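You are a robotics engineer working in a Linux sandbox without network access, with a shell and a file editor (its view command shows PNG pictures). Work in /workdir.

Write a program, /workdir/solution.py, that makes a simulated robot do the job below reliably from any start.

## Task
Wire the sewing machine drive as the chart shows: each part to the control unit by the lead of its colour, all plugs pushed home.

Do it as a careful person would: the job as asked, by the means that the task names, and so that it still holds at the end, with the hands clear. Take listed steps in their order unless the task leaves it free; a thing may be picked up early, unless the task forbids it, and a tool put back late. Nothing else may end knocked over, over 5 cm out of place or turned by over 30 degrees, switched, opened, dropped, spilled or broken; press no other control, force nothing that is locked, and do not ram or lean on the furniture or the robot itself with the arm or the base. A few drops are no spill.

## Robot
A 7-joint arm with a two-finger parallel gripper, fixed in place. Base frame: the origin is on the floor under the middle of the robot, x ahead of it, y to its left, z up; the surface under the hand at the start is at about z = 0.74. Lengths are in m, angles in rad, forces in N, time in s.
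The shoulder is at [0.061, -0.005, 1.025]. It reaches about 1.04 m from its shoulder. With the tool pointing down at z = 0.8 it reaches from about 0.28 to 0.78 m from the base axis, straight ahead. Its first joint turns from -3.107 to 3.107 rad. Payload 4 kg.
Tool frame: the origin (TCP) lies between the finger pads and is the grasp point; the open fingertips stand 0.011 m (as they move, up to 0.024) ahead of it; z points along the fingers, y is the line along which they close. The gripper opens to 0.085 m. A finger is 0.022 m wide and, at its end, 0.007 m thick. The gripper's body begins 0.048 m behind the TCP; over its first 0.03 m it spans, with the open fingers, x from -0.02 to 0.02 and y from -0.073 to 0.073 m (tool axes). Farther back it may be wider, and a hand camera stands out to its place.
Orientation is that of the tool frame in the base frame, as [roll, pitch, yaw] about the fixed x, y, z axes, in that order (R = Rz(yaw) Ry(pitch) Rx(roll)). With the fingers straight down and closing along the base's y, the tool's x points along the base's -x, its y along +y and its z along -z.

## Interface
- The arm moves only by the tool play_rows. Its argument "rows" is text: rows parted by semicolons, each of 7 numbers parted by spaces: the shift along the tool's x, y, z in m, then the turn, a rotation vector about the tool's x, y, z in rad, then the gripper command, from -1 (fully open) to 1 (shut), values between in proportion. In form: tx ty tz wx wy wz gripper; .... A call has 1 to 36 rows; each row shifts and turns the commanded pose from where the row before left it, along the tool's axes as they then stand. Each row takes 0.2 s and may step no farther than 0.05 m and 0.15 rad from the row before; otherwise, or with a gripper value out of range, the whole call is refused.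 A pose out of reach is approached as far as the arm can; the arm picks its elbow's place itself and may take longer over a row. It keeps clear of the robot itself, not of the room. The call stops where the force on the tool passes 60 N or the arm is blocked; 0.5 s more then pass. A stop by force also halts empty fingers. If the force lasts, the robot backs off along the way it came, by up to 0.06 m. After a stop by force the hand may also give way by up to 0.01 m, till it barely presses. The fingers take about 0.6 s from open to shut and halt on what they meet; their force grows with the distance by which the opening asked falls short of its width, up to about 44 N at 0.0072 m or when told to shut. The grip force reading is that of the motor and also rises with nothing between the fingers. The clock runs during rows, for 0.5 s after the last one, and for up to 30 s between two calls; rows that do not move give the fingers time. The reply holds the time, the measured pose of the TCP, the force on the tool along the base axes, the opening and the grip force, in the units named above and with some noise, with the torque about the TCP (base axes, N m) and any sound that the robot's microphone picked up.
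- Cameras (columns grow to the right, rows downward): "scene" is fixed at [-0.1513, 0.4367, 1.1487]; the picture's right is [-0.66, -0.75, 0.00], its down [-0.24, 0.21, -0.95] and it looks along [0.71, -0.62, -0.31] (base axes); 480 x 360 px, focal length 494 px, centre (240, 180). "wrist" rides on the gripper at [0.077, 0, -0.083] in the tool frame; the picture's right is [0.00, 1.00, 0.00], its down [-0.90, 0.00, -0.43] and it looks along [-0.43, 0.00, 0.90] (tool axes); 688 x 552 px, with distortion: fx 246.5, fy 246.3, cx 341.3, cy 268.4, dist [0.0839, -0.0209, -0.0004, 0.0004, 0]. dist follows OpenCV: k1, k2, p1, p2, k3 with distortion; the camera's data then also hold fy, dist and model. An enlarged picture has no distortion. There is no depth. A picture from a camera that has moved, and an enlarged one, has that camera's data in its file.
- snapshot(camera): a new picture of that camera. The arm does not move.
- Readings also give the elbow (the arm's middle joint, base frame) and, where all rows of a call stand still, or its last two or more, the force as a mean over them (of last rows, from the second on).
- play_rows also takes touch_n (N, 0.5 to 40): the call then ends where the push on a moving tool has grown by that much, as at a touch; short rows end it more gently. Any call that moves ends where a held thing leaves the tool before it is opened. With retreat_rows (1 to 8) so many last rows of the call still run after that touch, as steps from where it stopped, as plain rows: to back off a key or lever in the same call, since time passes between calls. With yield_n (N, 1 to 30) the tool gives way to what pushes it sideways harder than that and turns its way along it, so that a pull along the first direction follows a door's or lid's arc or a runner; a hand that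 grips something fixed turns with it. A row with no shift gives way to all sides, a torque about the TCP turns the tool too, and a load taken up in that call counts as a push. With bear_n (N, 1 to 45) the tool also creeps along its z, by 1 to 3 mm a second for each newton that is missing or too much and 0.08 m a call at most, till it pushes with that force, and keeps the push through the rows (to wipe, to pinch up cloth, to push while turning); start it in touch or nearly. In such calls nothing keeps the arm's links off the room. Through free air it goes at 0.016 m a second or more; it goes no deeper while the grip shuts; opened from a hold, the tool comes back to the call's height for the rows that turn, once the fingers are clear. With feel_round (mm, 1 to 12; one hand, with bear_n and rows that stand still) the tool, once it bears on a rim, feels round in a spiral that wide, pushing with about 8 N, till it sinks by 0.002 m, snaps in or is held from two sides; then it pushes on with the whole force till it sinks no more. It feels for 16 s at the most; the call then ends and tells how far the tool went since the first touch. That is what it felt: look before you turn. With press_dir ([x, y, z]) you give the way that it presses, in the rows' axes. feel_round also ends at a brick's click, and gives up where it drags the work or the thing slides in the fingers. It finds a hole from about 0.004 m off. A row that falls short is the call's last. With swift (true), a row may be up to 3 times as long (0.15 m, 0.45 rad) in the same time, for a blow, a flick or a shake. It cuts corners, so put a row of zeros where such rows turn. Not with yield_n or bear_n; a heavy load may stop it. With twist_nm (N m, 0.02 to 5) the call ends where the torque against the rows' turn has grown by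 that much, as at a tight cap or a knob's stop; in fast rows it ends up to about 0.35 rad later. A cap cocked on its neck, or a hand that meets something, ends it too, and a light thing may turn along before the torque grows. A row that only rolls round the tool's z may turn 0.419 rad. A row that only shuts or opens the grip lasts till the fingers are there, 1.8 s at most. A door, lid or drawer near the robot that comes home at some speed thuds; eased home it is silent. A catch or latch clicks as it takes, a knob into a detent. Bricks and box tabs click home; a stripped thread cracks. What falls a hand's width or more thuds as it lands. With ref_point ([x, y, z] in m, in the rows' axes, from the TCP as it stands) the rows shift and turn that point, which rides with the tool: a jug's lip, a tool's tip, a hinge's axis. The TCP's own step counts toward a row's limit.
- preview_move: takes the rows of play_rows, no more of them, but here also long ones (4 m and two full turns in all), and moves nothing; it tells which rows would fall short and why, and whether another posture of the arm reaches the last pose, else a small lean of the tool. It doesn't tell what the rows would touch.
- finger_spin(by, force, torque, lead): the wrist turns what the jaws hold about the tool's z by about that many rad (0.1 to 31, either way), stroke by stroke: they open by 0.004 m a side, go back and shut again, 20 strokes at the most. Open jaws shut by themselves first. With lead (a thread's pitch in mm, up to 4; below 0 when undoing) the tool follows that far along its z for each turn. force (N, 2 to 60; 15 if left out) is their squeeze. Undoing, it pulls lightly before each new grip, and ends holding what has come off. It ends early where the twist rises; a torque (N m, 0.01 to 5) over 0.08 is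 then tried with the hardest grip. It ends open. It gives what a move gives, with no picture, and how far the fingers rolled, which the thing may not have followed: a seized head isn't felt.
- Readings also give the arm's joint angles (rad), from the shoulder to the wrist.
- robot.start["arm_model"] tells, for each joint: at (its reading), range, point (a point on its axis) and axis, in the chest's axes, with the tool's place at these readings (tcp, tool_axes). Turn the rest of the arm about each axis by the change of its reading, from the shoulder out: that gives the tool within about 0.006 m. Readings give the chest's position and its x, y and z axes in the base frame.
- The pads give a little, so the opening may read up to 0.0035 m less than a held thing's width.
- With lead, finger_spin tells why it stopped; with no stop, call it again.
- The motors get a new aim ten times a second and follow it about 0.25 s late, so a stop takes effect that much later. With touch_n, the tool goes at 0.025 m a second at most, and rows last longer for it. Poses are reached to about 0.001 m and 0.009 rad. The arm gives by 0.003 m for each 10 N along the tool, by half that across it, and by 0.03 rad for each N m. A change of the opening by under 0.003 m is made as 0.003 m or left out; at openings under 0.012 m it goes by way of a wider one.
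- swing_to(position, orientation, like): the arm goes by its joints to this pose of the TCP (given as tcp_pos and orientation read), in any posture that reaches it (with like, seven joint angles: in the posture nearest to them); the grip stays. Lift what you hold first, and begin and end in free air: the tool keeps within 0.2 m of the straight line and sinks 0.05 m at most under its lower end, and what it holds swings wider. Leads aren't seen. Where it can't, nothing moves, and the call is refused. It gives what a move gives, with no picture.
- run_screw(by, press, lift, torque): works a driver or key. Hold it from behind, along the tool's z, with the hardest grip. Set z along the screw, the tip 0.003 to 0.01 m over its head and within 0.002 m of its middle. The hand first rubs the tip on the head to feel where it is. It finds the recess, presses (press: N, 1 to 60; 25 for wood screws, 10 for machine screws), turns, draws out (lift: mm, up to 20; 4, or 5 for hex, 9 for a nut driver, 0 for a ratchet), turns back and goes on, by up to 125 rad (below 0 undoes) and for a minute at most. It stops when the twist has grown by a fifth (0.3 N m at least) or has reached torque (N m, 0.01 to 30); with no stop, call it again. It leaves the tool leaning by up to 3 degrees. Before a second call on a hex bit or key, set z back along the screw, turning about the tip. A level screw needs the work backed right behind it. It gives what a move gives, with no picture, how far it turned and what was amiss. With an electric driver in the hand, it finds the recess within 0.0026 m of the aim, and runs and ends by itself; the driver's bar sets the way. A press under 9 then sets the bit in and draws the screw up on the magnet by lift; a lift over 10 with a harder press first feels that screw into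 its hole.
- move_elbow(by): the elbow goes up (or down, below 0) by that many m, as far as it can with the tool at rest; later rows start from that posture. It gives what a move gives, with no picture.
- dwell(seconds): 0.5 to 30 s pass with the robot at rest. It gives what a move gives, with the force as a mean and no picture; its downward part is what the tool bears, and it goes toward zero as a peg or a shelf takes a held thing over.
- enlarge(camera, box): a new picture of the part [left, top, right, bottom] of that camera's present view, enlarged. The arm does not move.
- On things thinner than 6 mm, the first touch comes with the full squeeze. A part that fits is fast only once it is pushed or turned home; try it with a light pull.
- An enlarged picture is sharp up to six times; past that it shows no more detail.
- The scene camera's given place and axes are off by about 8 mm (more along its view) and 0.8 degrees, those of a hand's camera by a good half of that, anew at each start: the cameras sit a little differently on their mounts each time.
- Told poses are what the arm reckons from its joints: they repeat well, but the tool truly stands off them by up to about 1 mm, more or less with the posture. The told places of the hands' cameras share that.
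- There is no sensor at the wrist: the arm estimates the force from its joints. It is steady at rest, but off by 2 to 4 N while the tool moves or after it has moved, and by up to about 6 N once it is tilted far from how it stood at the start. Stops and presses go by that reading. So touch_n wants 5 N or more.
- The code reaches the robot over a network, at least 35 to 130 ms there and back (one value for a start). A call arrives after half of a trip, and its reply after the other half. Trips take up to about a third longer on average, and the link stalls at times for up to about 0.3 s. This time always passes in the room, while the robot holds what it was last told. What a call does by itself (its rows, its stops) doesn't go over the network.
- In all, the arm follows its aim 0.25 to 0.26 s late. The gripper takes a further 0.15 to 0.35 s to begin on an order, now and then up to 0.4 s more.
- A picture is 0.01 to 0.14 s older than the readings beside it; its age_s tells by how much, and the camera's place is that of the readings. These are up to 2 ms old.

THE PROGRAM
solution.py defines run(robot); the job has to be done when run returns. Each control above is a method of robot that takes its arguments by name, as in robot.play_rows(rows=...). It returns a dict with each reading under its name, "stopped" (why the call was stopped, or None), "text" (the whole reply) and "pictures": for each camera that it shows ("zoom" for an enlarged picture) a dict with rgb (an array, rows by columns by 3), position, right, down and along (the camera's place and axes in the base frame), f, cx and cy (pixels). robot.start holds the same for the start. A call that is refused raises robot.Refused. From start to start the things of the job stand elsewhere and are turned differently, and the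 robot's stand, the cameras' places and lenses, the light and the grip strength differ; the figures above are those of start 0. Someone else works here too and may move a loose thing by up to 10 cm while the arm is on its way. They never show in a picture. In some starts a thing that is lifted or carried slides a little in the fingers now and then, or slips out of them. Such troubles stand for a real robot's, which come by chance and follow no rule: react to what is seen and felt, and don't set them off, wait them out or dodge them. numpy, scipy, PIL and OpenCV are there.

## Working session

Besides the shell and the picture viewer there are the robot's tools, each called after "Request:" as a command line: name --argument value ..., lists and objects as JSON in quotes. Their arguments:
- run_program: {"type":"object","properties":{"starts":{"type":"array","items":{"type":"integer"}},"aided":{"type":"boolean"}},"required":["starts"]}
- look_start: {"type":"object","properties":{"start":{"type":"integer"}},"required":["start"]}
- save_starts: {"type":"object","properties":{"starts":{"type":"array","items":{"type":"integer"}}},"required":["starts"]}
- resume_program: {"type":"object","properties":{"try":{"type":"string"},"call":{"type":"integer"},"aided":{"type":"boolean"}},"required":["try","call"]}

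Start 0 reads:
clock: 0.0
tcp_pos: [0.5369, -0.0846, 1.0375]
orientation: [3.141, 0.0, -3.141]
ft_force: [0.0, 0.0, 0.0]
wrist_torque: [0.0, 0.0, 0.0]
grip_width: 0.0851
grip_force: 0.1
joint angles: [0.267, 0.485, 0.735, 1.353, -0.323, 1.422, -2.686]
elbow: [0.2548, 0.0458, 1.3951]
chest position: [-0.0001, 0.0002, 1.0246]
chest axes: [[1.0, -0.0002, 0.0], [0.0002, 1.0, 0.0], [0.0, 0.0, 1.0]]
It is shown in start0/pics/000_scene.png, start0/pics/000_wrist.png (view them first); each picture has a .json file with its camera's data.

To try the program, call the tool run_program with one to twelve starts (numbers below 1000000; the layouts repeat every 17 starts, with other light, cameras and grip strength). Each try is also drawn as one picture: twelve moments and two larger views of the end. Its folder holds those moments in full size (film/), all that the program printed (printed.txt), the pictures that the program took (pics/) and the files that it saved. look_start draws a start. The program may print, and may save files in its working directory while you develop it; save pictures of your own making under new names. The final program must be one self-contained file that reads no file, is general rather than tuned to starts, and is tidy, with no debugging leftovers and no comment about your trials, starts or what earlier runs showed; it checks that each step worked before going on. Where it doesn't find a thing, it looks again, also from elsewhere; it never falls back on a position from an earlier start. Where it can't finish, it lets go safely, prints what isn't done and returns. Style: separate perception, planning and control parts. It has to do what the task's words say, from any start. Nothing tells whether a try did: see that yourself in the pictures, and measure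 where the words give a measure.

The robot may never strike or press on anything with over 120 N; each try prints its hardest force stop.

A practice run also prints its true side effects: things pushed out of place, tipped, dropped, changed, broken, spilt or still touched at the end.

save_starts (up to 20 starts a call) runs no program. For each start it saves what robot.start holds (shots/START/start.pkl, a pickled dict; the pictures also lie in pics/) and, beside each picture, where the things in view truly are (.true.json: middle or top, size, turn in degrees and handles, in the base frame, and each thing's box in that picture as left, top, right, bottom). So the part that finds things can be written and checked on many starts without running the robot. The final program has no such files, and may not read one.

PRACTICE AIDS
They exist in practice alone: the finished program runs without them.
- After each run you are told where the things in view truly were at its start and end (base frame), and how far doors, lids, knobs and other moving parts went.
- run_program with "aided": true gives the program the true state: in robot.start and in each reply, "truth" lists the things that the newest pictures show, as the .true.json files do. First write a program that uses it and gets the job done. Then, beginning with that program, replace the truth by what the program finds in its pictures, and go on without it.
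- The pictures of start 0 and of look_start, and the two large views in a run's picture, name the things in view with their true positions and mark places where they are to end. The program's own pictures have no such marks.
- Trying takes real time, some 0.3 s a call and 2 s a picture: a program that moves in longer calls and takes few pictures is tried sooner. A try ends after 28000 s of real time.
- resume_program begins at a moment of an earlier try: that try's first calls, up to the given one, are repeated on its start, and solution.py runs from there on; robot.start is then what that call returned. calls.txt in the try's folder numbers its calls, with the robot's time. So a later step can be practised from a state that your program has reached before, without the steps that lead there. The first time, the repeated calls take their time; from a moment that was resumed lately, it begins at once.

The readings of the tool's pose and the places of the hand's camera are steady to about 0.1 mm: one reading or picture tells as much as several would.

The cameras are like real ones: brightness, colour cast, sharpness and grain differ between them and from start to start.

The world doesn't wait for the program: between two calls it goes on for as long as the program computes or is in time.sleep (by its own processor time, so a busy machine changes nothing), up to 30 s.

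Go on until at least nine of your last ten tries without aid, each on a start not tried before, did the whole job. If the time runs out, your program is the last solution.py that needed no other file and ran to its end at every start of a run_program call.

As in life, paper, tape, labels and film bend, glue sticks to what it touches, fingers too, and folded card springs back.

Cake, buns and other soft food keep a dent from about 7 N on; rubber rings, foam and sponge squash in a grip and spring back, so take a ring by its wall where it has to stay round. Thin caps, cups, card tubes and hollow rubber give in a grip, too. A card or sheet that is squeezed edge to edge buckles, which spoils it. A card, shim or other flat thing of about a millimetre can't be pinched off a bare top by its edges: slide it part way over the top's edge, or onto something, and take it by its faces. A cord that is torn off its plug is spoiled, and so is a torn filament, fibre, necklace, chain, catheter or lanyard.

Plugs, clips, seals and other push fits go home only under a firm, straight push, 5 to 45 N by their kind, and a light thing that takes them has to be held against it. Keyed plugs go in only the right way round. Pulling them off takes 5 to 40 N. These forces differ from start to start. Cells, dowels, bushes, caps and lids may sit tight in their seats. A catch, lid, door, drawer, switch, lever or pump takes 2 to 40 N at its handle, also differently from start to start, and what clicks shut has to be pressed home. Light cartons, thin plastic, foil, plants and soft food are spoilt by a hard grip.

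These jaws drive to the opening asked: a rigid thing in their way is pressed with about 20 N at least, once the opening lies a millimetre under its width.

```bash
cd /workdir; ls -laR . | head -60; cat start0/pics/*.json; nproc; free -g; python3 -V
```

```text
.:
total 16
drwxr-xr-x  4 agent agent 4096 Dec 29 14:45 .
drwxr-xr-x 22 root  root  4096 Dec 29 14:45 ..
drwxr-xr-x  2 agent agent 4096 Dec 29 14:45 pics
drwxr-xr-x  3 agent agent 4096 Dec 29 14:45 start0

./pics:
total 8
drwxr-xr-x 2 agent agent 4096 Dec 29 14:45 .
drwxr-xr-x 4 agent agent 4096 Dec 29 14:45 ..

./start0:
total 12
drwxr-xr-x 3 agent agent 4096 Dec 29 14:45 .
drwxr-xr-x 4 agent agent 4096 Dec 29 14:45 ..
drwxr-xr-x 2 agent agent 4096 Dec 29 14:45 pics

./start0/pics:
total 848
drwxr-xr-x 2 agent agent   4096 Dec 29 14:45 .
drwxr-xr-x 3 agent agent   4096 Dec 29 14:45 ..
-rw-r--r-- 1 agent agent    199 Jan  1  1970 000_scene.json
-rw-r--r-- 1 agent agent 301563 Jan  1  1970 000_scene.png
-rw-r--r-- 1 agent agent    274 Jan  1  1970 000_wrist.json
-rw-r--r-- 1 agent agent 546722 Jan  1  1970 000_wrist.png
{"position": [-0.1513, 0.4367, 1.1487], "right": [-0.6581, -0.753, 0.0], "down": [-0.2366, 0.2067, -0.9494], "along": [0.7148, -0.6247, -0.3142], "f": 494.5, "cx": 240.0, "cy": 180.0, "age_s": 0.117}{"position": [0.4599, -0.0849, 1.1198], "right": [-0.0001, 1.0, -0.0001], "down": [0.9031, 0.0003, 0.4295], "along": [0.4295, -0.0, -0.9031], "f": 246.5, "cx": 341.3, "cy": 268.4, "fy": 246.3, "dist": [0.0839, -0.0209, -0.0004, 0.0004, 0], "model": "radial", "age_s": 0.029}2
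               total        used        free      shared  buff/cache   available
Mem:               3           0           3           0           0           3
Swap:              0           0           0
Python 3.13.15
```

View /workdir/start0/pics/000_scene.png

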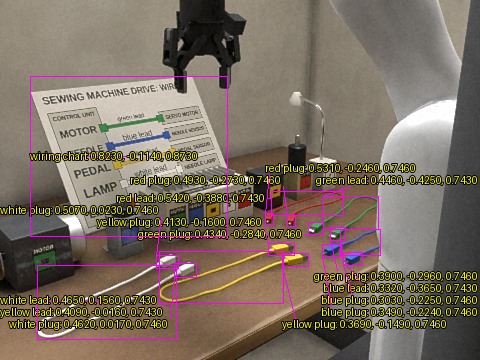

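View /workdir/start0/pics/000_wrist.png

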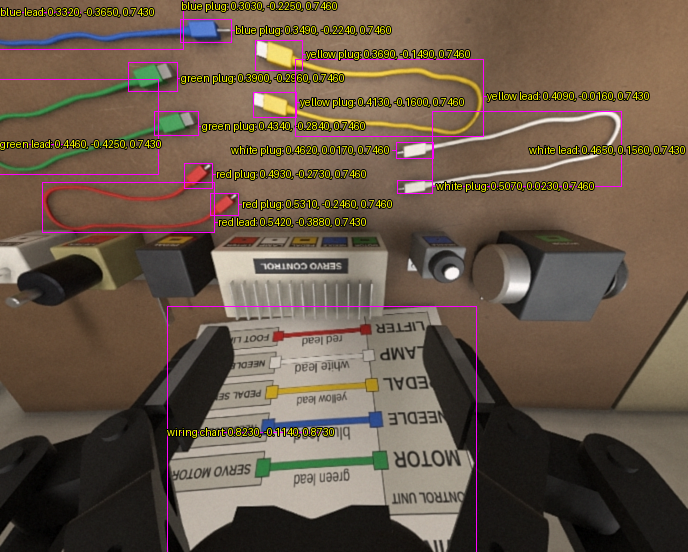

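Request:
save_starts --starts '[0,1,2,3,4,5,6,7,8,9,10,11,12,13,14,15,16]'

```text
shots/0: start.pkl, pics/000_scene.true.json, pics/000_wrist.true.json
shots/1: start.pkl, pics/000_scene.true.json, pics/000_wrist.true.json
shots/2: start.pkl, pics/000_scene.true.json, pics/000_wrist.true.json
shots/3: start.pkl, pics/000_scene.true.json, pics/000_wrist.true.json
shots/4: start.pkl, pics/000_scene.true.json, pics/000_wrist.true.json
shots/5: start.pkl, pics/000_scene.true.json, pics/000_wrist.true.json
shots/6: start.pkl, pics/000_scene.true.json, pics/000_wrist.true.json
shots/7: start.pkl, pics/000_scene.true.json, pics/000_wrist.true.json
shots/8: start.pkl, pics/000_scene.true.json, pics/000_wrist.true.json
shots/9: start.pkl, pics/000_scene.true.json, pics/000_wrist.true.json
shots/10: start.pkl, pics/000_scene.true.json, pics/000_wrist.true.json
shots/11: start.pkl, pics/000_scene.true.json, pics/000_wrist.true.json
shots/12: start.pkl, pics/000_scene.true.json, pics/000_wrist.true.json
shots/13: start.pkl, pics/000_scene.true.json, pics/000_wrist.true.json
shots/14: start.pkl, pics/000_scene.true.json, pics/000_wrist.true.json
shots/15: start.pkl, pics/000_scene.true.json, pics/000_wrist.true.json
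shots/16: start.pkl, pics/000_scene.true.json, pics/000_wrist.true.json
```

Request:
look_start --start 1

```text
clock: 0.0
tcp_pos: [0.3724, -0.2696, 1.1119]
orientation: [-3.141, 0.0, 3.14]
ft_force: [0.0, 0.0, 0.0]
wrist_torque: [0.0, 0.0, 0.0]
grip_width: 0.0851
grip_force: 0.0
joint angles: [-0.387, 0.241, 0.44, 1.386, -0.103, 1.536, -2.323]
elbow: [0.1531, -0.0451, 1.433]
chest position: [-0.0001, -0.0001, 1.025]
chest axes: [[1.0, -0.0002, 0.0], [0.0002, 1.0, 0.0], [0.0, 0.0, 1.0]]
pictures: runs/002_start1/pics/000_scene.png, runs/002_start1/pics/000_wrist.png
```

```bash
cd /workdir; ls -R shots/0 runs; cat shots/0/pics/000_wrist.true.json; echo; cat shots/0/pics/000_scene.true.json; python3 -c "
import pickle
s=pickle.load(open('shots/0/start.pkl','rb'))
for k,v in s.items():
    if k!='pictures': print(k, v)
for k,v in s['pictures'].items(): print(k,{a:(b if a!='rgb' else b.shape) for a,b in v.items()})
"; pip list 2>/dev/null
```

```text
runs:
002_start1

runs/002_start1:
pics

runs/002_start1/pics:
000_scene.json
000_scene.png
000_wrist.json
000_wrist.png

shots/0:
pics
start.pkl

shots/0/pics:
000_scene.json
000_scene.png
000_scene.true.json
000_wrist.json
000_wrist.png
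000_wrist.true.json
{"time_s": 0.0, "things": [{"name": "green lead", "centre": [0.446, -0.425, 0.743], "corners": [[0.488, -0.515, 0.742], [0.44, -0.307, 0.746], [0.396, -0.318, 0.746], [0.454, -0.523, 0.742]], "top_z": 0.747, "box": [-18, 79, 158, 174]}, {"name": "green plug", "centre": [0.39, -0.296, 0.746], "size": [0.016, 0.013, 0.051], "yaw": 14.0, "tilt": 90, "foot_top_z": [0.74, 0.753], "box": [128, 62, 177, 91]}, {"name": "green plug", "centre": [0.434, -0.284, 0.746], "size": [0.016, 0.013, 0.051], "yaw": 14.0, "tilt": 90, "foot_top_z": [0.74, 0.753], "box": [154, 111, 198, 135]}, {"name": "blue lead", "centre": [0.332, -0.365, 0.743], "corners": [[0.355, -0.463, 0.742], [0.35, -0.248, 0.746], [0.304, -0.249, 0.746], [0.321, -0.465, 0.742]], "top_z": 0.747, "box": [-22, -22, 183, 49]}, {"name": "blue plug", "centre": [0.303, -0.225, 0.746], "size": [0.013, 0.013, 0.052], "yaw": 2.0, "tilt": 90, "foot_top_z": [0.74, 0.753], "box": [181, -22, 208, -19]}, {"name": "blue plug", "centre": [0.349, -0.224, 0.746], "size": [0.013, 0.013, 0.052], "yaw": 2.0, "tilt": 90, "foot_top_z": [0.74, 0.753], "box": [180, 19, 231, 42]}, {"name": "yellow lead", "centre": [0.409, -0.016, 0.743], "corners": [[0.439, 0.078, 0.742], [0.401, 0.084, 0.742], [0.374, -0.126, 0.746], [0.419, -0.137, 0.746]], "top_z": 0.747, "box": [295, 59, 483, 136]}, {"name": "yellow plug", "centre": [0.369, -0.149, 0.746], "size": [0.016, 0.013, 0.051], "yaw": 166.0, "tilt": 90, "foot_top_z": [0.74, 0.753], "box": [255, 40, 302, 70]}, {"name": "yellow plug", "centre": [0.413, -0.16, 0.746], "size": [0.016, 0.013, 0.051], "yaw": 166.0, "tilt": 90, "foot_top_z": [0.74, 0.753], "box": [253, 92, 296, 117]}, {"name": "white lead", "centre": [0.465, 0.156, 0.743], "corners": [[0.504, 0.045, 0.746], [0.47, 0.256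, 0.742], [0.434, 0.257, 0.742], [0.459, 0.038, 0.746]], "top_z": 0.747, "box": [432, 111, 621, 186]}, {"name": "white plug", "centre": [0.462, 0.017, 0.746], "size": [0.013, 0.013, 0.048], "yaw": -172.0, "tilt": 90, "foot_top_z": [0.74, 0.753], "box": [396, 142, 433, 158]}, {"name": "white plug", "centre": [0.507, 0.023, 0.746], "size": [0.013, 0.013, 0.048], "yaw": -172.0, "tilt": 90, "foot_top_z": [0.74, 0.753], "box": [397, 180, 432, 193]}, {"name": "red lead", "centre": [0.542, -0.388, 0.743], "corners": [[0.564, -0.486, 0.742], [0.543, -0.264, 0.746], [0.506, -0.29, 0.746], [0.526, -0.486, 0.742]], "top_z": 0.747, "box": [42, 182, 214, 232]}, {"name": "red plug", "centre": [0.493, -0.273, 0.746], "size": [0.013, 0.013, 0.048], "yaw": 35.0, "tilt": 90, "foot_top_z": [0.74, 0.753], "box": [184, 163, 212, 188]}, {"name": "red plug", "centre": [0.531, -0.246, 0.746], "size": [0.013, 0.013, 0.048], "yaw": 35.0, "tilt": 90, "foot_top_z": [0.74, 0.753], "box": [210, 193, 238, 215]}, {"name": "wiring chart", "centre": [0.823, -0.114, 0.873], "size": [0.42, 0.193, 0.265], "yaw": -85.0, "tilt": 0, "foot_top_z": [0.74, 1.005], "box": [167, 306, 476, 558]}]}
{"time_s": 0.0, "things": [{"name": "green lead", "centre": [0.446, -0.425, 0.743], "corners": [[0.488, -0.515, 0.742], [0.44, -0.307, 0.746], [0.396, -0.318, 0.746], [0.454, -0.523, 0.742]], "top_z": 0.747, "box": [323, 196, 378, 229]}, {"name": "green plug", "centre": [0.39, -0.296, 0.746], "size": [0.016, 0.013, 0.051], "yaw": 14.0, "tilt": 90, "foot_top_z": [0.74, 0.753], "box": [330, 227, 345, 240]}, {"name": "green plug", "centre": [0.434, -0.284, 0.746], "size": [0.016, 0.013, 0.051], "yaw": 14.0, "tilt": 90, "foot_top_z": [0.74, 0.753], "box": [308, 222, 323, 234]}, {"name": "blue lead", "centre": [0.332, -0.365, 0.743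], "corners": [[0.355, -0.463, 0.742], [0.35, -0.248, 0.746], [0.304, -0.249, 0.746], [0.321, -0.465, 0.742]], "top_z": 0.747, "box": [340, 229, 380, 255]}, {"name": "blue plug", "centre": [0.303, -0.225, 0.746], "size": [0.013, 0.013, 0.052], "yaw": 2.0, "tilt": 90, "foot_top_z": [0.74, 0.753], "box": [343, 252, 362, 265]}, {"name": "blue plug", "centre": [0.349, -0.224, 0.746], "size": [0.013, 0.013, 0.052], "yaw": 2.0, "tilt": 90, "foot_top_z": [0.74, 0.753], "box": [322, 244, 341, 256]}, {"name": "yellow lead", "centre": [0.409, -0.016, 0.743], "corners": [[0.439, 0.078, 0.742], [0.401, 0.084, 0.742], [0.374, -0.126, 0.746], [0.419, -0.137, 0.746]], "top_z": 0.747, "box": [159, 251, 283, 303]}, {"name": "yellow plug", "centre": [0.369, -0.149, 0.746], "size": [0.016, 0.013, 0.051], "yaw": 166.0, "tilt": 90, "foot_top_z": [0.74, 0.753], "box": [282, 253, 308, 266]}, {"name": "yellow plug", "centre": [0.413, -0.16, 0.746], "size": [0.016, 0.013, 0.051], "yaw": 166.0, "tilt": 90, "foot_top_z": [0.74, 0.753], "box": [268, 243, 294, 255]}, {"name": "white lead", "centre": [0.465, 0.156, 0.743], "corners": [[0.504, 0.045, 0.746], [0.47, 0.256, 0.742], [0.434, 0.257, 0.742], [0.459, 0.038, 0.746]], "top_z": 0.747, "box": [37, 265, 176, 339]}, {"name": "white plug", "centre": [0.462, 0.017, 0.746], "size": [0.013, 0.013, 0.048], "yaw": -172.0, "tilt": 90, "foot_top_z": [0.74, 0.753], "box": [174, 263, 196, 277]}, {"name": "white plug", "centre": [0.507, 0.023, 0.746], "size": [0.013, 0.013, 0.048], "yaw": -172.0, "tilt": 90, "foot_top_z": [0.74, 0.753], "box": [156, 255, 178, 268]}, {"name": "red lead", "centre": [0.542, -0.388, 0.743], "corners": [[0.564, -0.486, 0.742], [0.543, -0.264, 0.746], [0.506, -0.29, 0.746], [0.526, -0.486, 0.742]], "top_z": 0.747, "box": [271, 191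, 343, 215]}, {"name": "red plug", "centre": [0.493, -0.273, 0.746], "size": [0.013, 0.013, 0.048], "yaw": 35.0, "tilt": 90, "foot_top_z": [0.74, 0.753], "box": [287, 215, 295, 226]}, {"name": "red plug", "centre": [0.531, -0.246, 0.746], "size": [0.013, 0.013, 0.048], "yaw": 35.0, "tilt": 90, "foot_top_z": [0.74, 0.753], "box": [265, 213, 273, 224]}, {"name": "wiring chart", "centre": [0.823, -0.114, 0.873], "size": [0.42, 0.193, 0.265], "yaw": -85.0, "tilt": 0, "foot_top_z": [0.74, 1.005], "box": [30, 76, 227, 236]}]}stopped None
text clock: 0.0
tcp_pos: [0.5369, -0.0846, 1.0375]
orientation: [3.141, 0.0, -3.141]
ft_force: [0.0, 0.0, 0.0]
wrist_torque: [0.0, 0.0, 0.0]
grip_width: 0.0851
grip_force: 0.1
joint angles: [0.267, 0.485, 0.735, 1.353, -0.323, 1.422, -2.686]
elbow: [0.2548, 0.0458, 1.3951]
chest position: [-0.0001, 0.0002, 1.0246]
chest axes: [[1.0, -0.0002, 0.0], [0.0002, 1.0, 0.0], [0.0, 0.0, 1.0]]
clock 0.0
tcp_pos [0.5369, -0.0846, 1.0375]
orientation [3.141, 0.0, -3.141]
ft_force [0.0, 0.0, 0.0]
wrist_torque [0.0, 0.0, 0.0]
grip_width 0.0851
grip_force 0.1
joint angles [0.267, 0.485, 0.735, 1.353, -0.323, 1.422, -2.686]
elbow [0.2548, 0.0458, 1.3951]
chest position [-0.0001, 0.0002, 1.0246]
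chest axes [[1.0, -0.0002, 0.0], [0.0002, 1.0, 0.0], [0.0, 0.0, 1.0]]
arm_model {'at': [0.26773, 0.48573, 0.73461, 1.35263, -0.32219, 1.42332, -2.68624], 'range': [[-3.05433, 3.05433], [-2.19911, 2.19911], [-3.05433, 3.05433], [0.03491, 2.53073], [-3.05433, 3.05433], [-2.04204, 2.04204], [-3.05433, 3.05433]], 'point': [[0.06, 0.0, -0.1284], [0.0614, -0.0052, 0.0], [0.1578, 0.0146, 0.1861], [0.2549, 0.0462, 0.3701], [0.4425, -0.0389, 0.3375], [0.5367, -0.0848, 0.322], [0.5368, -0.0846, 0.1545]], 'axis': [[0.0, 0.0, 1.0], [-0.2645, 0.9644, 0.0], [-0.4502, -0.1235, -0.8844], [0.3754, 0.8724, -0.3129], [-0.8884, 0.435, 0.1468], [0.4398, 0.8981, 0.0003], [-0.0002, -0.0002, 1.0]], 'slides': [False, False, False, False, False, False, False], 'tcp': [0.5368, -0.0846, 0.0124], 'tool_axes': [[-1.0, 0.0, -0.0002], [0.0, 1.0, 0.0002], [0.0002, 0.0002, -1.0]]}
scene {'position': array([-0.1513,  0.4367,  1.1487]), 'right': array([-0.6581, -0.753 ,  0.    ]), 'down': array([-0.2366,  0.2067, -0.9494]), 'along': array([ 0.7148, -0.6247, -0.3142]), 'f': 494.5, 'cx': 240.0, 'cy': 180.0, 'age_s': 0.117, 'rgb': (360, 480, 3)}
wrist {'position': array([ 0.4599, -0.0849,  1.1198]), 'right': array([-1.e-04,  1.e+00, -1.e-04]), 'down': array([9.031e-01, 3.000e-04, 4.295e-01]), 'along': array([ 0.4295, -0.    , -0.9031]), 'f': 246.5, 'cx': 341.3, 'cy': 268.4, 'fy': 246.3, 'dist': array([ 0.0839, -0.0209, -0.0004,  0.0004,  0.    ]), 'model': 'radial', 'age_s': 0.029, 'rgb': (552, 688, 3)}
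```

View /workdir/shots/0/pics/000_scene.png

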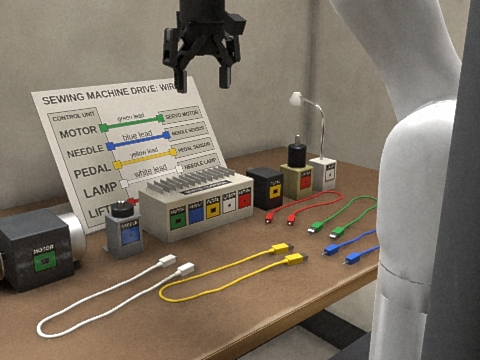

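View /workdir/shots/0/pics/000_wrist.png

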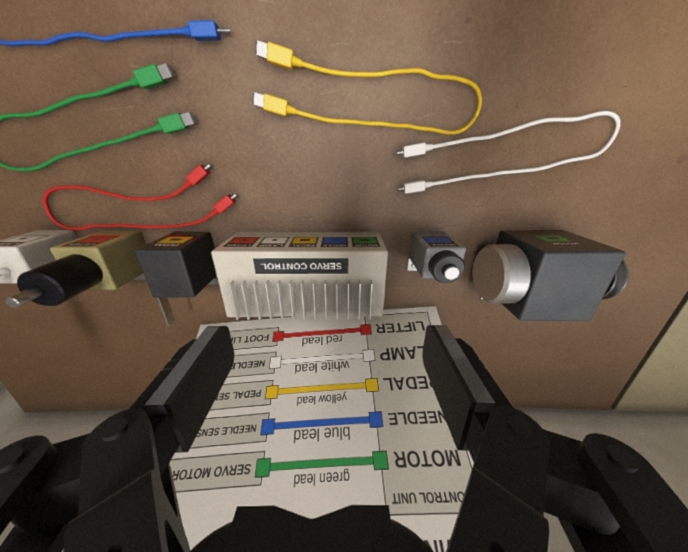

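```bash
cd /workdir; mkdir -p dev; cat > dev/mont.py <<'E'
import cv2,numpy as np,sys
def mont(files,cols,out,scale=1.0,labels=None):
    ims=[cv2.imread(f) if isinstance(f,str) else f for f in files]
    ims=[cv2.resize(i,None,fx=scale,fy=scale,interpolation=cv2.INTER_AREA if scale<1 else cv2.INTER_CUBIC) for i in ims]
    h=max(i.shape[0] for i in ims);w=max(i.shape[1] for i in ims)
    rows=(len(ims)+cols-1)//cols
    M=np.zeros((rows*h,cols*w,3),np.uint8)
    for k,i in enumerate(ims):
        i=i.copy()
        if labels: cv2.putText(i,str(labels[k]),(5,20),0,0.6,(0,255,255),2)
        M[k//cols*h:k//cols*h+i.shape[0],k%cols*w:k%cols*w+i.shape[1]]=i
    cv2.imwrite(out,M)
E
python3 -c "
import sys;sys.path.insert(0,'dev')
from mont import *
mont([f'shots/{i}/pics/000_scene.png' for i in range(1,10)],3,'dev/m1.png',labels=list(range(1,10)))
mont([f'shots/{i}/pics/000_scene.png' for i in range(10,17)],3,'dev/m2.png',labels=list(range(10,17)))
mont([f'shots/{i}/pics/000_wrist.png' for i in range(1,7)],3,'dev/m3.png',0.9,labels=list(range(1,10)))
"
```

```text
(no output)
```

View /workdir/dev/m1.png

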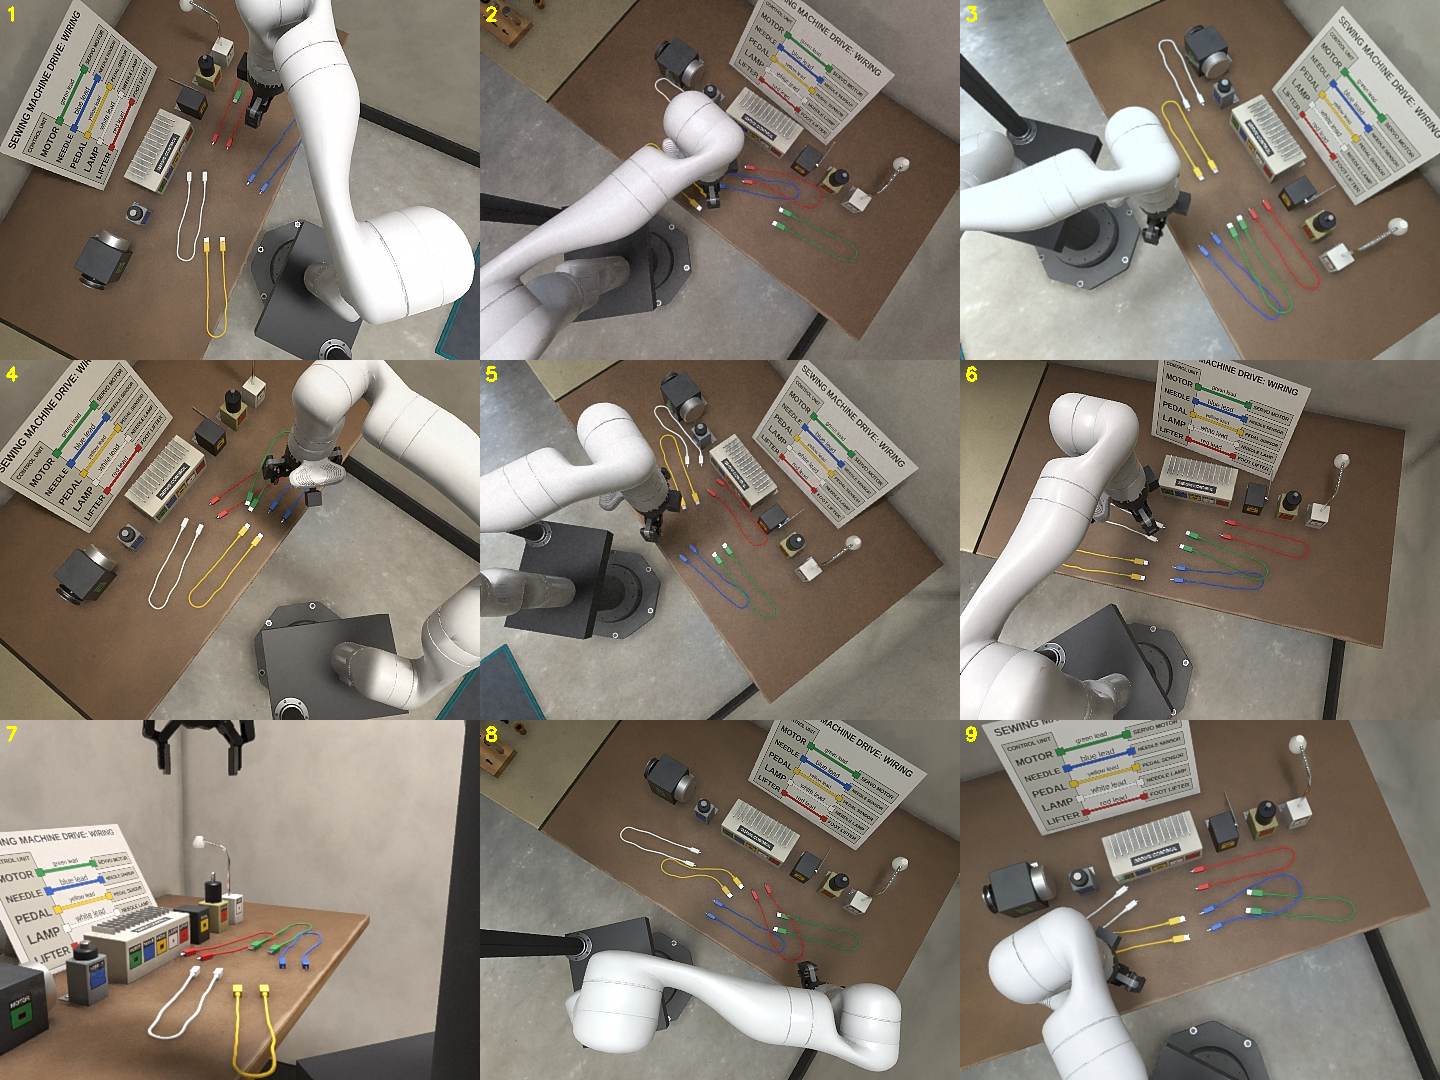

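View /workdir/dev/m2.png

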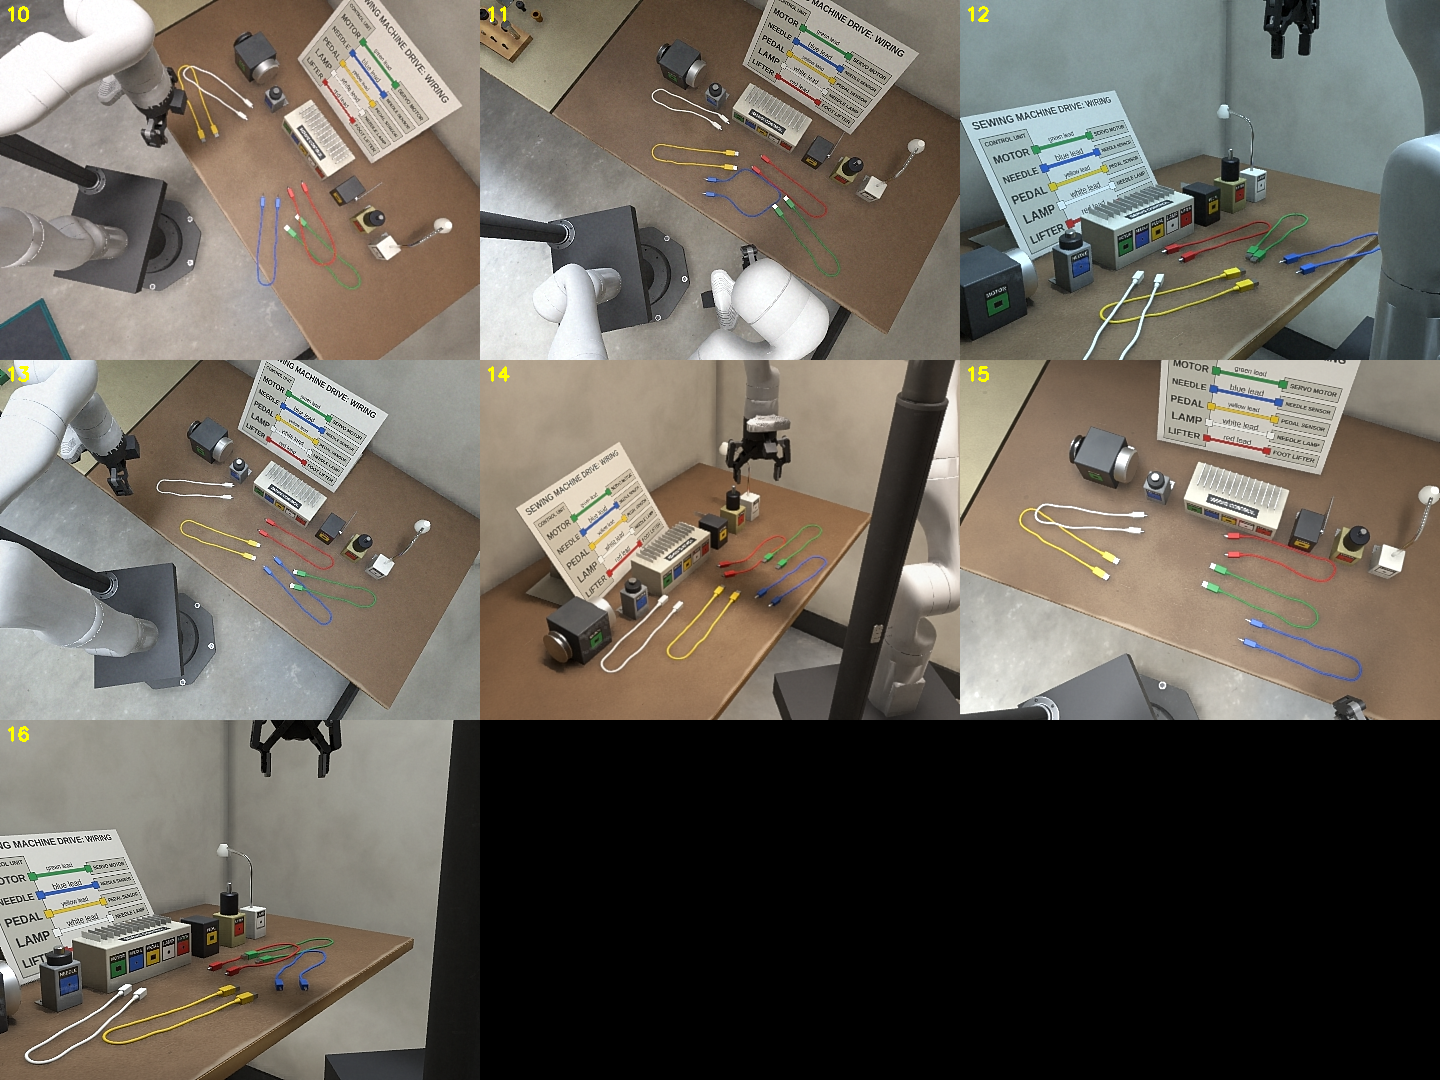

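View /workdir/dev/m3.png

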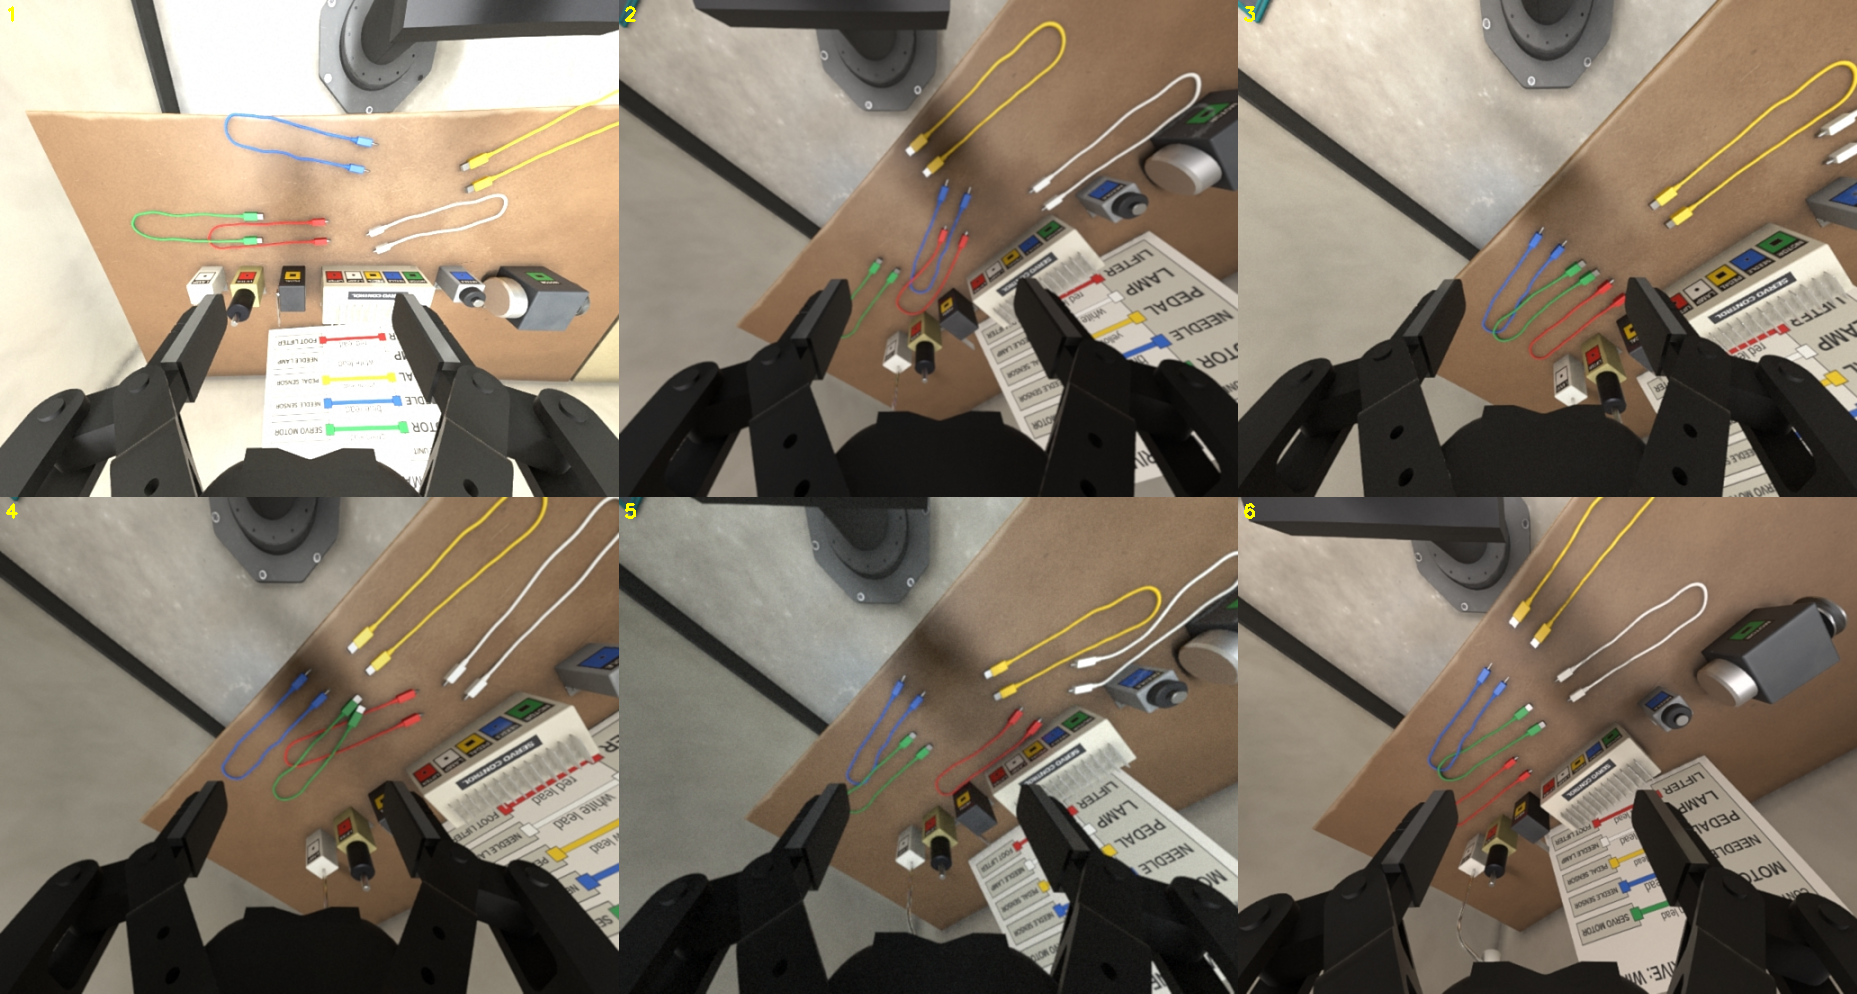

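```bash
cd /workdir; python3 -c "
import json,pickle,numpy as np
for i in range(17):
    T={}
    for c in ['scene','wrist']:
        for t in json.load(open(f'shots/{i}/pics/000_{c}.true.json'))['things']:
            T[(t['name'],tuple(t['centre']))]=t
    s=pickle.load(open(f'shots/{i}/start.pkl','rb'))
    print('==',i,s['tcp_pos'],s['orientation'],s['joint angles'],s['chest position'], s['pictures']['wrist']['f'])
    for k,t in sorted(T.items()):
        if 'lead' in t['name']: continue
        print('  ',t['name'][:8],t['centre'],t.get('yaw'),t.get('tilt'),end=';')
    print()
"
```

```text
== 0 [0.5369, -0.0846, 1.0375] [3.141, 0.0, -3.141] [0.267, 0.485, 0.735, 1.353, -0.323, 1.422, -2.686] [-0.0001, 0.0002, 1.0246] 246.5
   blue plu [0.303, -0.225, 0.746] 2.0 90;   blue plu [0.349, -0.224, 0.746] 2.0 90;   green pl [0.39, -0.296, 0.746] 14.0 90;   green pl [0.434, -0.284, 0.746] 14.0 90;   red plug [0.493, -0.273, 0.746] 35.0 90;   red plug [0.531, -0.246, 0.746] 35.0 90;   white pl [0.462, 0.017, 0.746] -172.0 90;   white pl [0.507, 0.023, 0.746] -172.0 90;   wiring c [0.823, -0.114, 0.873] -85.0 0;   yellow p [0.369, -0.149, 0.746] 166.0 90;   yellow p [0.413, -0.16, 0.746] 166.0 90;
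== 1 [0.3724, -0.2696, 1.1119] [-3.141, 0.0, 3.14] [-0.387, 0.241, 0.44, 1.386, -0.103, 1.536, -2.323] [-0.0001, -0.0001, 1.025] 246.5
   blue plu [0.31, -0.168, 0.746] -12.0 90;   blue plu [0.355, -0.177, 0.746] -12.0 90;   green pl [0.448, -0.388, 0.746] 0.0 90;   green pl [0.503, -0.396, 0.747] 2.0 88;   red plug [0.461, -0.249, 0.746] 3.0 90;   red plug [0.507, -0.244, 0.746] 3.0 90;   white pl [0.483, -0.125, 0.746] -154.0 90;   white pl [0.524, -0.105, 0.746] -154.0 90;   yellow p [0.348, 0.033, 0.746] -152.0 90;   yellow p [0.388, 0.055, 0.746] -152.0 90;
== 2 [0.3823, 0.1846, 1.0904] [-3.142, 0.0, -3.141] [-0.063, 0.201, -0.714, 1.543, 0.131, 1.447, 2.484] [-0.0001, 0.0, 1.0248] 246.5
   blue plu [0.408, 0.214, 0.746] 71.0 90;   blue plu [0.423, 0.257, 0.746] 71.0 90;   green pl [0.574, 0.066, 0.746] 55.0 90;   green pl [0.601, 0.103, 0.746] 55.0 90;   red plug [0.499, 0.215, 0.746] 73.0 90;   red plug [0.512, 0.259, 0.746] 73.0 90;   white pl [0.398, 0.393, 0.746] -139.0 90;   white pl [0.432, 0.424, 0.746] -139.0 90;   yellow p [0.325, 0.168, 0.746] -141.0 90;   yellow p [0.36, 0.197, 0.746] -141.0 90;
== 3 [0.4592, -0.0097, 1.0193] [3.142, 0.0, 3.142] [2.18, -0.752, 1.499, 1.689, 0.75, 1.534, 2.398] [-0.0001, -0.0001, 1.0248] 246.5
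   blue plu [0.549, -0.028, 0.746] 58.0 90;   blue plu [0.573, 0.011, 0.746] 52.0 90;   green pl [0.612, 0.042, 0.746] 40.0 90;   green pl [0.631, 0.069, 0.746] 40.0 90;   red plug [0.654, 0.103, 0.746] 48.0 90;   red plug [0.685, 0.137, 0.746] 48.0 90;   white pl [0.387, 0.38, 0.746] -142.0 90;   white pl [0.423, 0.409, 0.746] -142.0 90;   yellow p [0.478, 0.178, 0.746] -136.0 90;   yellow p [0.511, 0.21, 0.746] -136.0 90;
== 4 [0.4746, 0.1125, 1.0402] [-3.142, 0.0, -3.14] [-0.429, 0.513, -1.108, 1.492, 0.461, 1.421, 2.445] [0.0, -0.0, 1.0249] 246.5
   blue plu [0.468, 0.102, 0.746] 46.0 90;   blue plu [0.499, 0.135, 0.746] 46.0 90;   green pl [0.513, 0.188, 0.747] 50.0 88;   green pl [0.533, 0.198, 0.751] 65.0 89;   red plug [0.496, 0.28, 0.746] 26.0 90;   red plug [0.539, 0.297, 0.746] 31.0 90;   white pl [0.46, 0.349, 0.746] -121.0 90;   white pl [0.484, 0.389, 0.746] -121.0 90;   yellow p [0.406, 0.196, 0.746] -136.0 90;   yellow p [0.44, 0.228, 0.746] -136.0 90;
== 5 [0.4041, 0.2191, 1.0857] [-3.141, 0.0, -3.14] [0.127, 0.283, -0.595, 1.449, 0.159, 1.457, 2.423] [0.0002, 0.0001, 1.0247] 246.5
   blue plu [0.421, 0.163, 0.746] 58.0 90;   blue plu [0.447, 0.197, 0.746] 50.0 90;   green pl [0.532, 0.175, 0.746] 46.0 90;   green pl [0.559, 0.209, 0.746] 45.0 90;   red plug [0.479, 0.389, 0.746] 61.0 90;   red plug [0.501, 0.429, 0.746] 61.0 90;   white pl [0.38, 0.488, 0.746] -168.0 90;   white pl [0.425, 0.498, 0.746] -168.0 90;   yellow p [0.388, 0.342, 0.746] -151.0 90;   yellow p [0.428, 0.364, 0.746] -151.0 90;
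== 6 [0.3651, 0.2803, 1.1009] [3.14, 0.002, -3.14] [0.674, 0.243, -0.089, 1.401, 0.023, 1.496, 2.381] [0.0, 0.0002, 1.0247] 246.5
   blue plu [0.363, 0.169, 0.746] 52.0 90;   blue plu [0.386, 0.196, 0.746] 49.0 90;   green pl [0.436, 0.235, 0.746] 38.0 90;   green pl [0.472, 0.261, 0.746] 35.0 90;   red plug [0.555, 0.204, 0.746] 42.0 90;   red plug [0.589, 0.234, 0.746] 42.0 90;   white pl [0.362, 0.318, 0.746] -146.0 90;   white pl [0.4, 0.344, 0.746] -146.0 90;   yellow p [0.265, 0.241, 0.746] -132.0 90;   yellow p [0.295, 0.276, 0.746] -132.0 90;
== 7 [0.3022, 0.3004, 1.1148] [3.138, -0.002, -3.142] [0.878, 0.171, -0.01, 1.449, -0.002, 1.52, 2.253] [-0.0001, -0.0, 1.0249] 246.5
   blue plu [0.463, 0.045, 0.746] 68.0 90;   blue plu [0.481, 0.087, 0.746] 68.0 90;   green pl [0.568, 0.066, 0.746] 42.0 90;   green pl [0.606, 0.095, 0.747] 39.0 88;   red plug [0.574, 0.22, 0.746] 21.0 90;   red plug [0.613, 0.246, 0.746] 21.0 90;   white pl [0.475, 0.224, 0.746] -121.0 90;   white pl [0.499, 0.264, 0.746] -121.0 90;   yellow p [0.372, 0.173, 0.746] -110.0 90;   yellow p [0.387, 0.217, 0.746] -110.0 90;
== 8 [0.531, -0.0739, 1.0486] [-3.141, 0.0, 3.141] [0.204, 0.436, 0.579, 1.347, -0.236, 1.426, -2.779] [0.0, 0.0001, 1.0247] 246.5
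   blue plu [0.365, 0.172, 0.746] 47.0 90;   blue plu [0.396, 0.206, 0.746] 47.0 90;   green pl [0.568, 0.079, 0.746] 62.0 90;   green pl [0.59, 0.12, 0.746] 62.0 90;   red plug [0.515, 0.204, 0.746] 13.0 90;   red plug [0.56, 0.214, 0.746] 13.0 90;   white pl [0.336, 0.349, 0.746] -123.0 90;   white pl [0.361, 0.388, 0.746] -123.0 90;   yellow p [0.43, 0.238, 0.746] -154.0 90;   yellow p [0.471, 0.258, 0.746] -154.0 90;
== 9 [0.2824, 0.3629, 1.0651] [-3.141, 0.0, -3.142] [0.997, 0.281, -0.031, 1.466, 0.009, 1.396, 2.115] [0.0001, -0.0001, 1.0248] 246.5
   blue plu [0.466, 0.234, 0.746] 51.0 90;   blue plu [0.495, 0.27, 0.746] 51.0 90;   green pl [0.544, 0.164, 0.746] 22.0 90;   green pl [0.587, 0.181, 0.746] 22.0 90;   red plug [0.542, 0.306, 0.746] 41.0 90;   red plug [0.577, 0.336, 0.746] 41.0 90;   white pl [0.421, 0.444, 0.746] -115.0 90;   white pl [0.442, 0.482, 0.746] -114.0 90;   yellow p [0.401, 0.301, 0.746] -144.0 90;   yellow p [0.435, 0.33, 0.746] -138.0 90;
== 10 [0.2428, 0.2875, 1.1215] [-3.142, 0.0, -3.14] [1.0, 0.063, 0.0, 1.552, 0.0, 1.527, 2.143] [-0.0, -0.0, 1.0249] 246.5
   blue plu [0.478, 0.212, 0.746] 7.0 90;   blue plu [0.523, 0.218, 0.746] 7.0 90;   green pl [0.58, 0.137, 0.746] 57.0 90;   green pl [0.605, 0.175, 0.746] 57.0 90;   red plug [0.558, 0.253, 0.746] 34.0 90;   red plug [0.596, 0.279, 0.746] 34.0 90;   white pl [0.361, 0.47, 0.746] -116.0 90;   white pl [0.373, 0.515, 0.746] -123.0 90;   yellow p [0.248, 0.381, 0.746] -148.0 90;   yellow p [0.285, 0.405, 0.746] -146.0 90;
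== 11 [0.4567, -0.0548, 1.0881] [3.14, 0.0, 3.14] [2.093, -0.759, 1.361, 1.51, 0.752, 1.758, 2.506] [-0.0001, 0.0, 1.0249] 246.5
   blue plu [0.407, 0.198, 0.746] 72.0 90;   blue plu [0.422, 0.241, 0.746] 72.0 90;   green pl [0.601, 0.104, 0.747] 24.0 90;   green pl [0.64, 0.121, 0.746] 26.0 90;   red plug [0.565, 0.243, 0.746] 38.0 90;   red plug [0.601, 0.271, 0.746] 38.0 90;   white pl [0.474, 0.41, 0.746] -141.0 90;   white pl [0.502, 0.428, 0.746] -145.0 90;   yellow p [0.484, 0.268, 0.746] -108.0 90;   yellow p [0.499, 0.312, 0.746] -108.0 90;
== 12 [0.39, -0.2439, 1.1287] [-3.142, 0.0, 3.141] [-0.281, 0.236, 0.485, 1.342, -0.11, 1.588, -2.389] [-0.0, -0.0001, 1.025] 246.5
   blue plu [0.304, -0.194, 0.746] -19.0 90;   blue plu [0.348, -0.208, 0.746] -19.0 90;   green pl [0.4, -0.18, 0.746] 7.0 90;   green pl [0.419, -0.186, 0.746] 16.0 90;   red plug [0.503, -0.09, 0.746] -6.0 90;   red plug [0.549, -0.094, 0.746] -14.0 90;   white pl [0.482, 0.01, 0.747] -148.0 89;   white pl [0.517, 0.026, 0.747] -153.0 88;   yellow p [0.356, -0.074, 0.746] 160.0 90;   yellow p [0.398, -0.094, 0.746] 156.0 90;
== 13 [0.1344, 0.3511, 1.0972] [-3.142, -0.002, -3.141] [1.356, 0.11, -0.002, 1.576, 0.0, 1.454, 1.784] [0.0002, 0.0, 1.025] 246.5
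   blue plu [0.464, 0.151, 0.746] 36.0 90;   blue plu [0.501, 0.177, 0.746] 36.0 90;   green pl [0.55, 0.083, 0.746] 67.0 90;   green pl [0.568, 0.126, 0.746] 67.0 90;   red plug [0.47, 0.275, 0.746] 50.0 90;   red plug [0.499, 0.31, 0.746] 50.0 90;   white pl [0.366, 0.419, 0.746] -103.0 90;   white pl [0.376, 0.464, 0.746] -103.0 90;   yellow p [0.41, 0.203, 0.746] -117.0 90;   yellow p [0.431, 0.244, 0.746] -117.0 90;
== 14 [0.4768, 0.186, 1.0532] [3.142, -0.002, 3.141] [0.01, 0.429, -0.632, 1.375, 0.25, 1.419, 2.503] [0.0, -0.0001, 1.025] 246.5
   blue plu [0.383, 0.148, 0.746] 34.0 90;   blue plu [0.421, 0.174, 0.746] 34.0 90;   green pl [0.532, 0.083, 0.746] 40.0 90;   green pl [0.567, 0.113, 0.746] 40.0 90;   red plug [0.514, 0.237, 0.746] 7.0 90;   red plug [0.559, 0.242, 0.746] 7.0 90;   white pl [0.41, 0.391, 0.746] -132.0 90;   white pl [0.44, 0.426, 0.746] -132.0 90;   yellow p [0.419, 0.244, 0.746] -131.0 90;   yellow p [0.449, 0.279, 0.746] -131.0 90;
== 15 [0.4504, -0.0913, 1.0669] [3.14, 0.0, 3.142] [0.054, 0.222, 0.368, 1.55, -0.082, 1.386, -2.82] [-0.0, -0.0, 1.0246] 246.5
   blue plu [0.417, 0.119, 0.746] 44.0 90;   blue plu [0.45, 0.151, 0.746] 44.0 90;   green pl [0.398, 0.265, 0.746] 41.0 90;   green pl [0.432, 0.296, 0.746] 41.0 90;   red plug [0.477, 0.313, 0.746] 64.0 90;   red plug [0.497, 0.355, 0.746] 64.0 90;   white pl [0.291, 0.468, 0.746] -121.0 90;   white pl [0.314, 0.501, 0.746] -117.0 90;   yellow p [0.178, 0.408, 0.746] -147.0 90;   yellow p [0.213, 0.432, 0.746] -145.0 90;
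== 16 [0.3909, 0.2108, 1.1279] [3.142, 0.0, 3.142] [0.328, 0.202, -0.305, 1.379, 0.061, 1.569, 2.515] [0.0, -0.0, 1.0246] 246.5
   blue plu [0.407, 0.179, 0.746] 85.0 90;   blue plu [0.412, 0.225, 0.746] 85.0 90;   green pl [0.559, 0.222, 0.746] 33.0 90;   green pl [0.597, 0.248, 0.746] 33.0 90;   red plug [0.498, 0.299, 0.746] 43.0 90;   red plug [0.531, 0.331, 0.746] 43.0 90;   white pl [0.399, 0.475, 0.746] -113.0 90;   white pl [0.421, 0.502, 0.746] -114.0 90;   yellow p [0.358, 0.295, 0.746] -146.0 90;   yellow p [0.396, 0.322, 0.746] -146.0 90;
```

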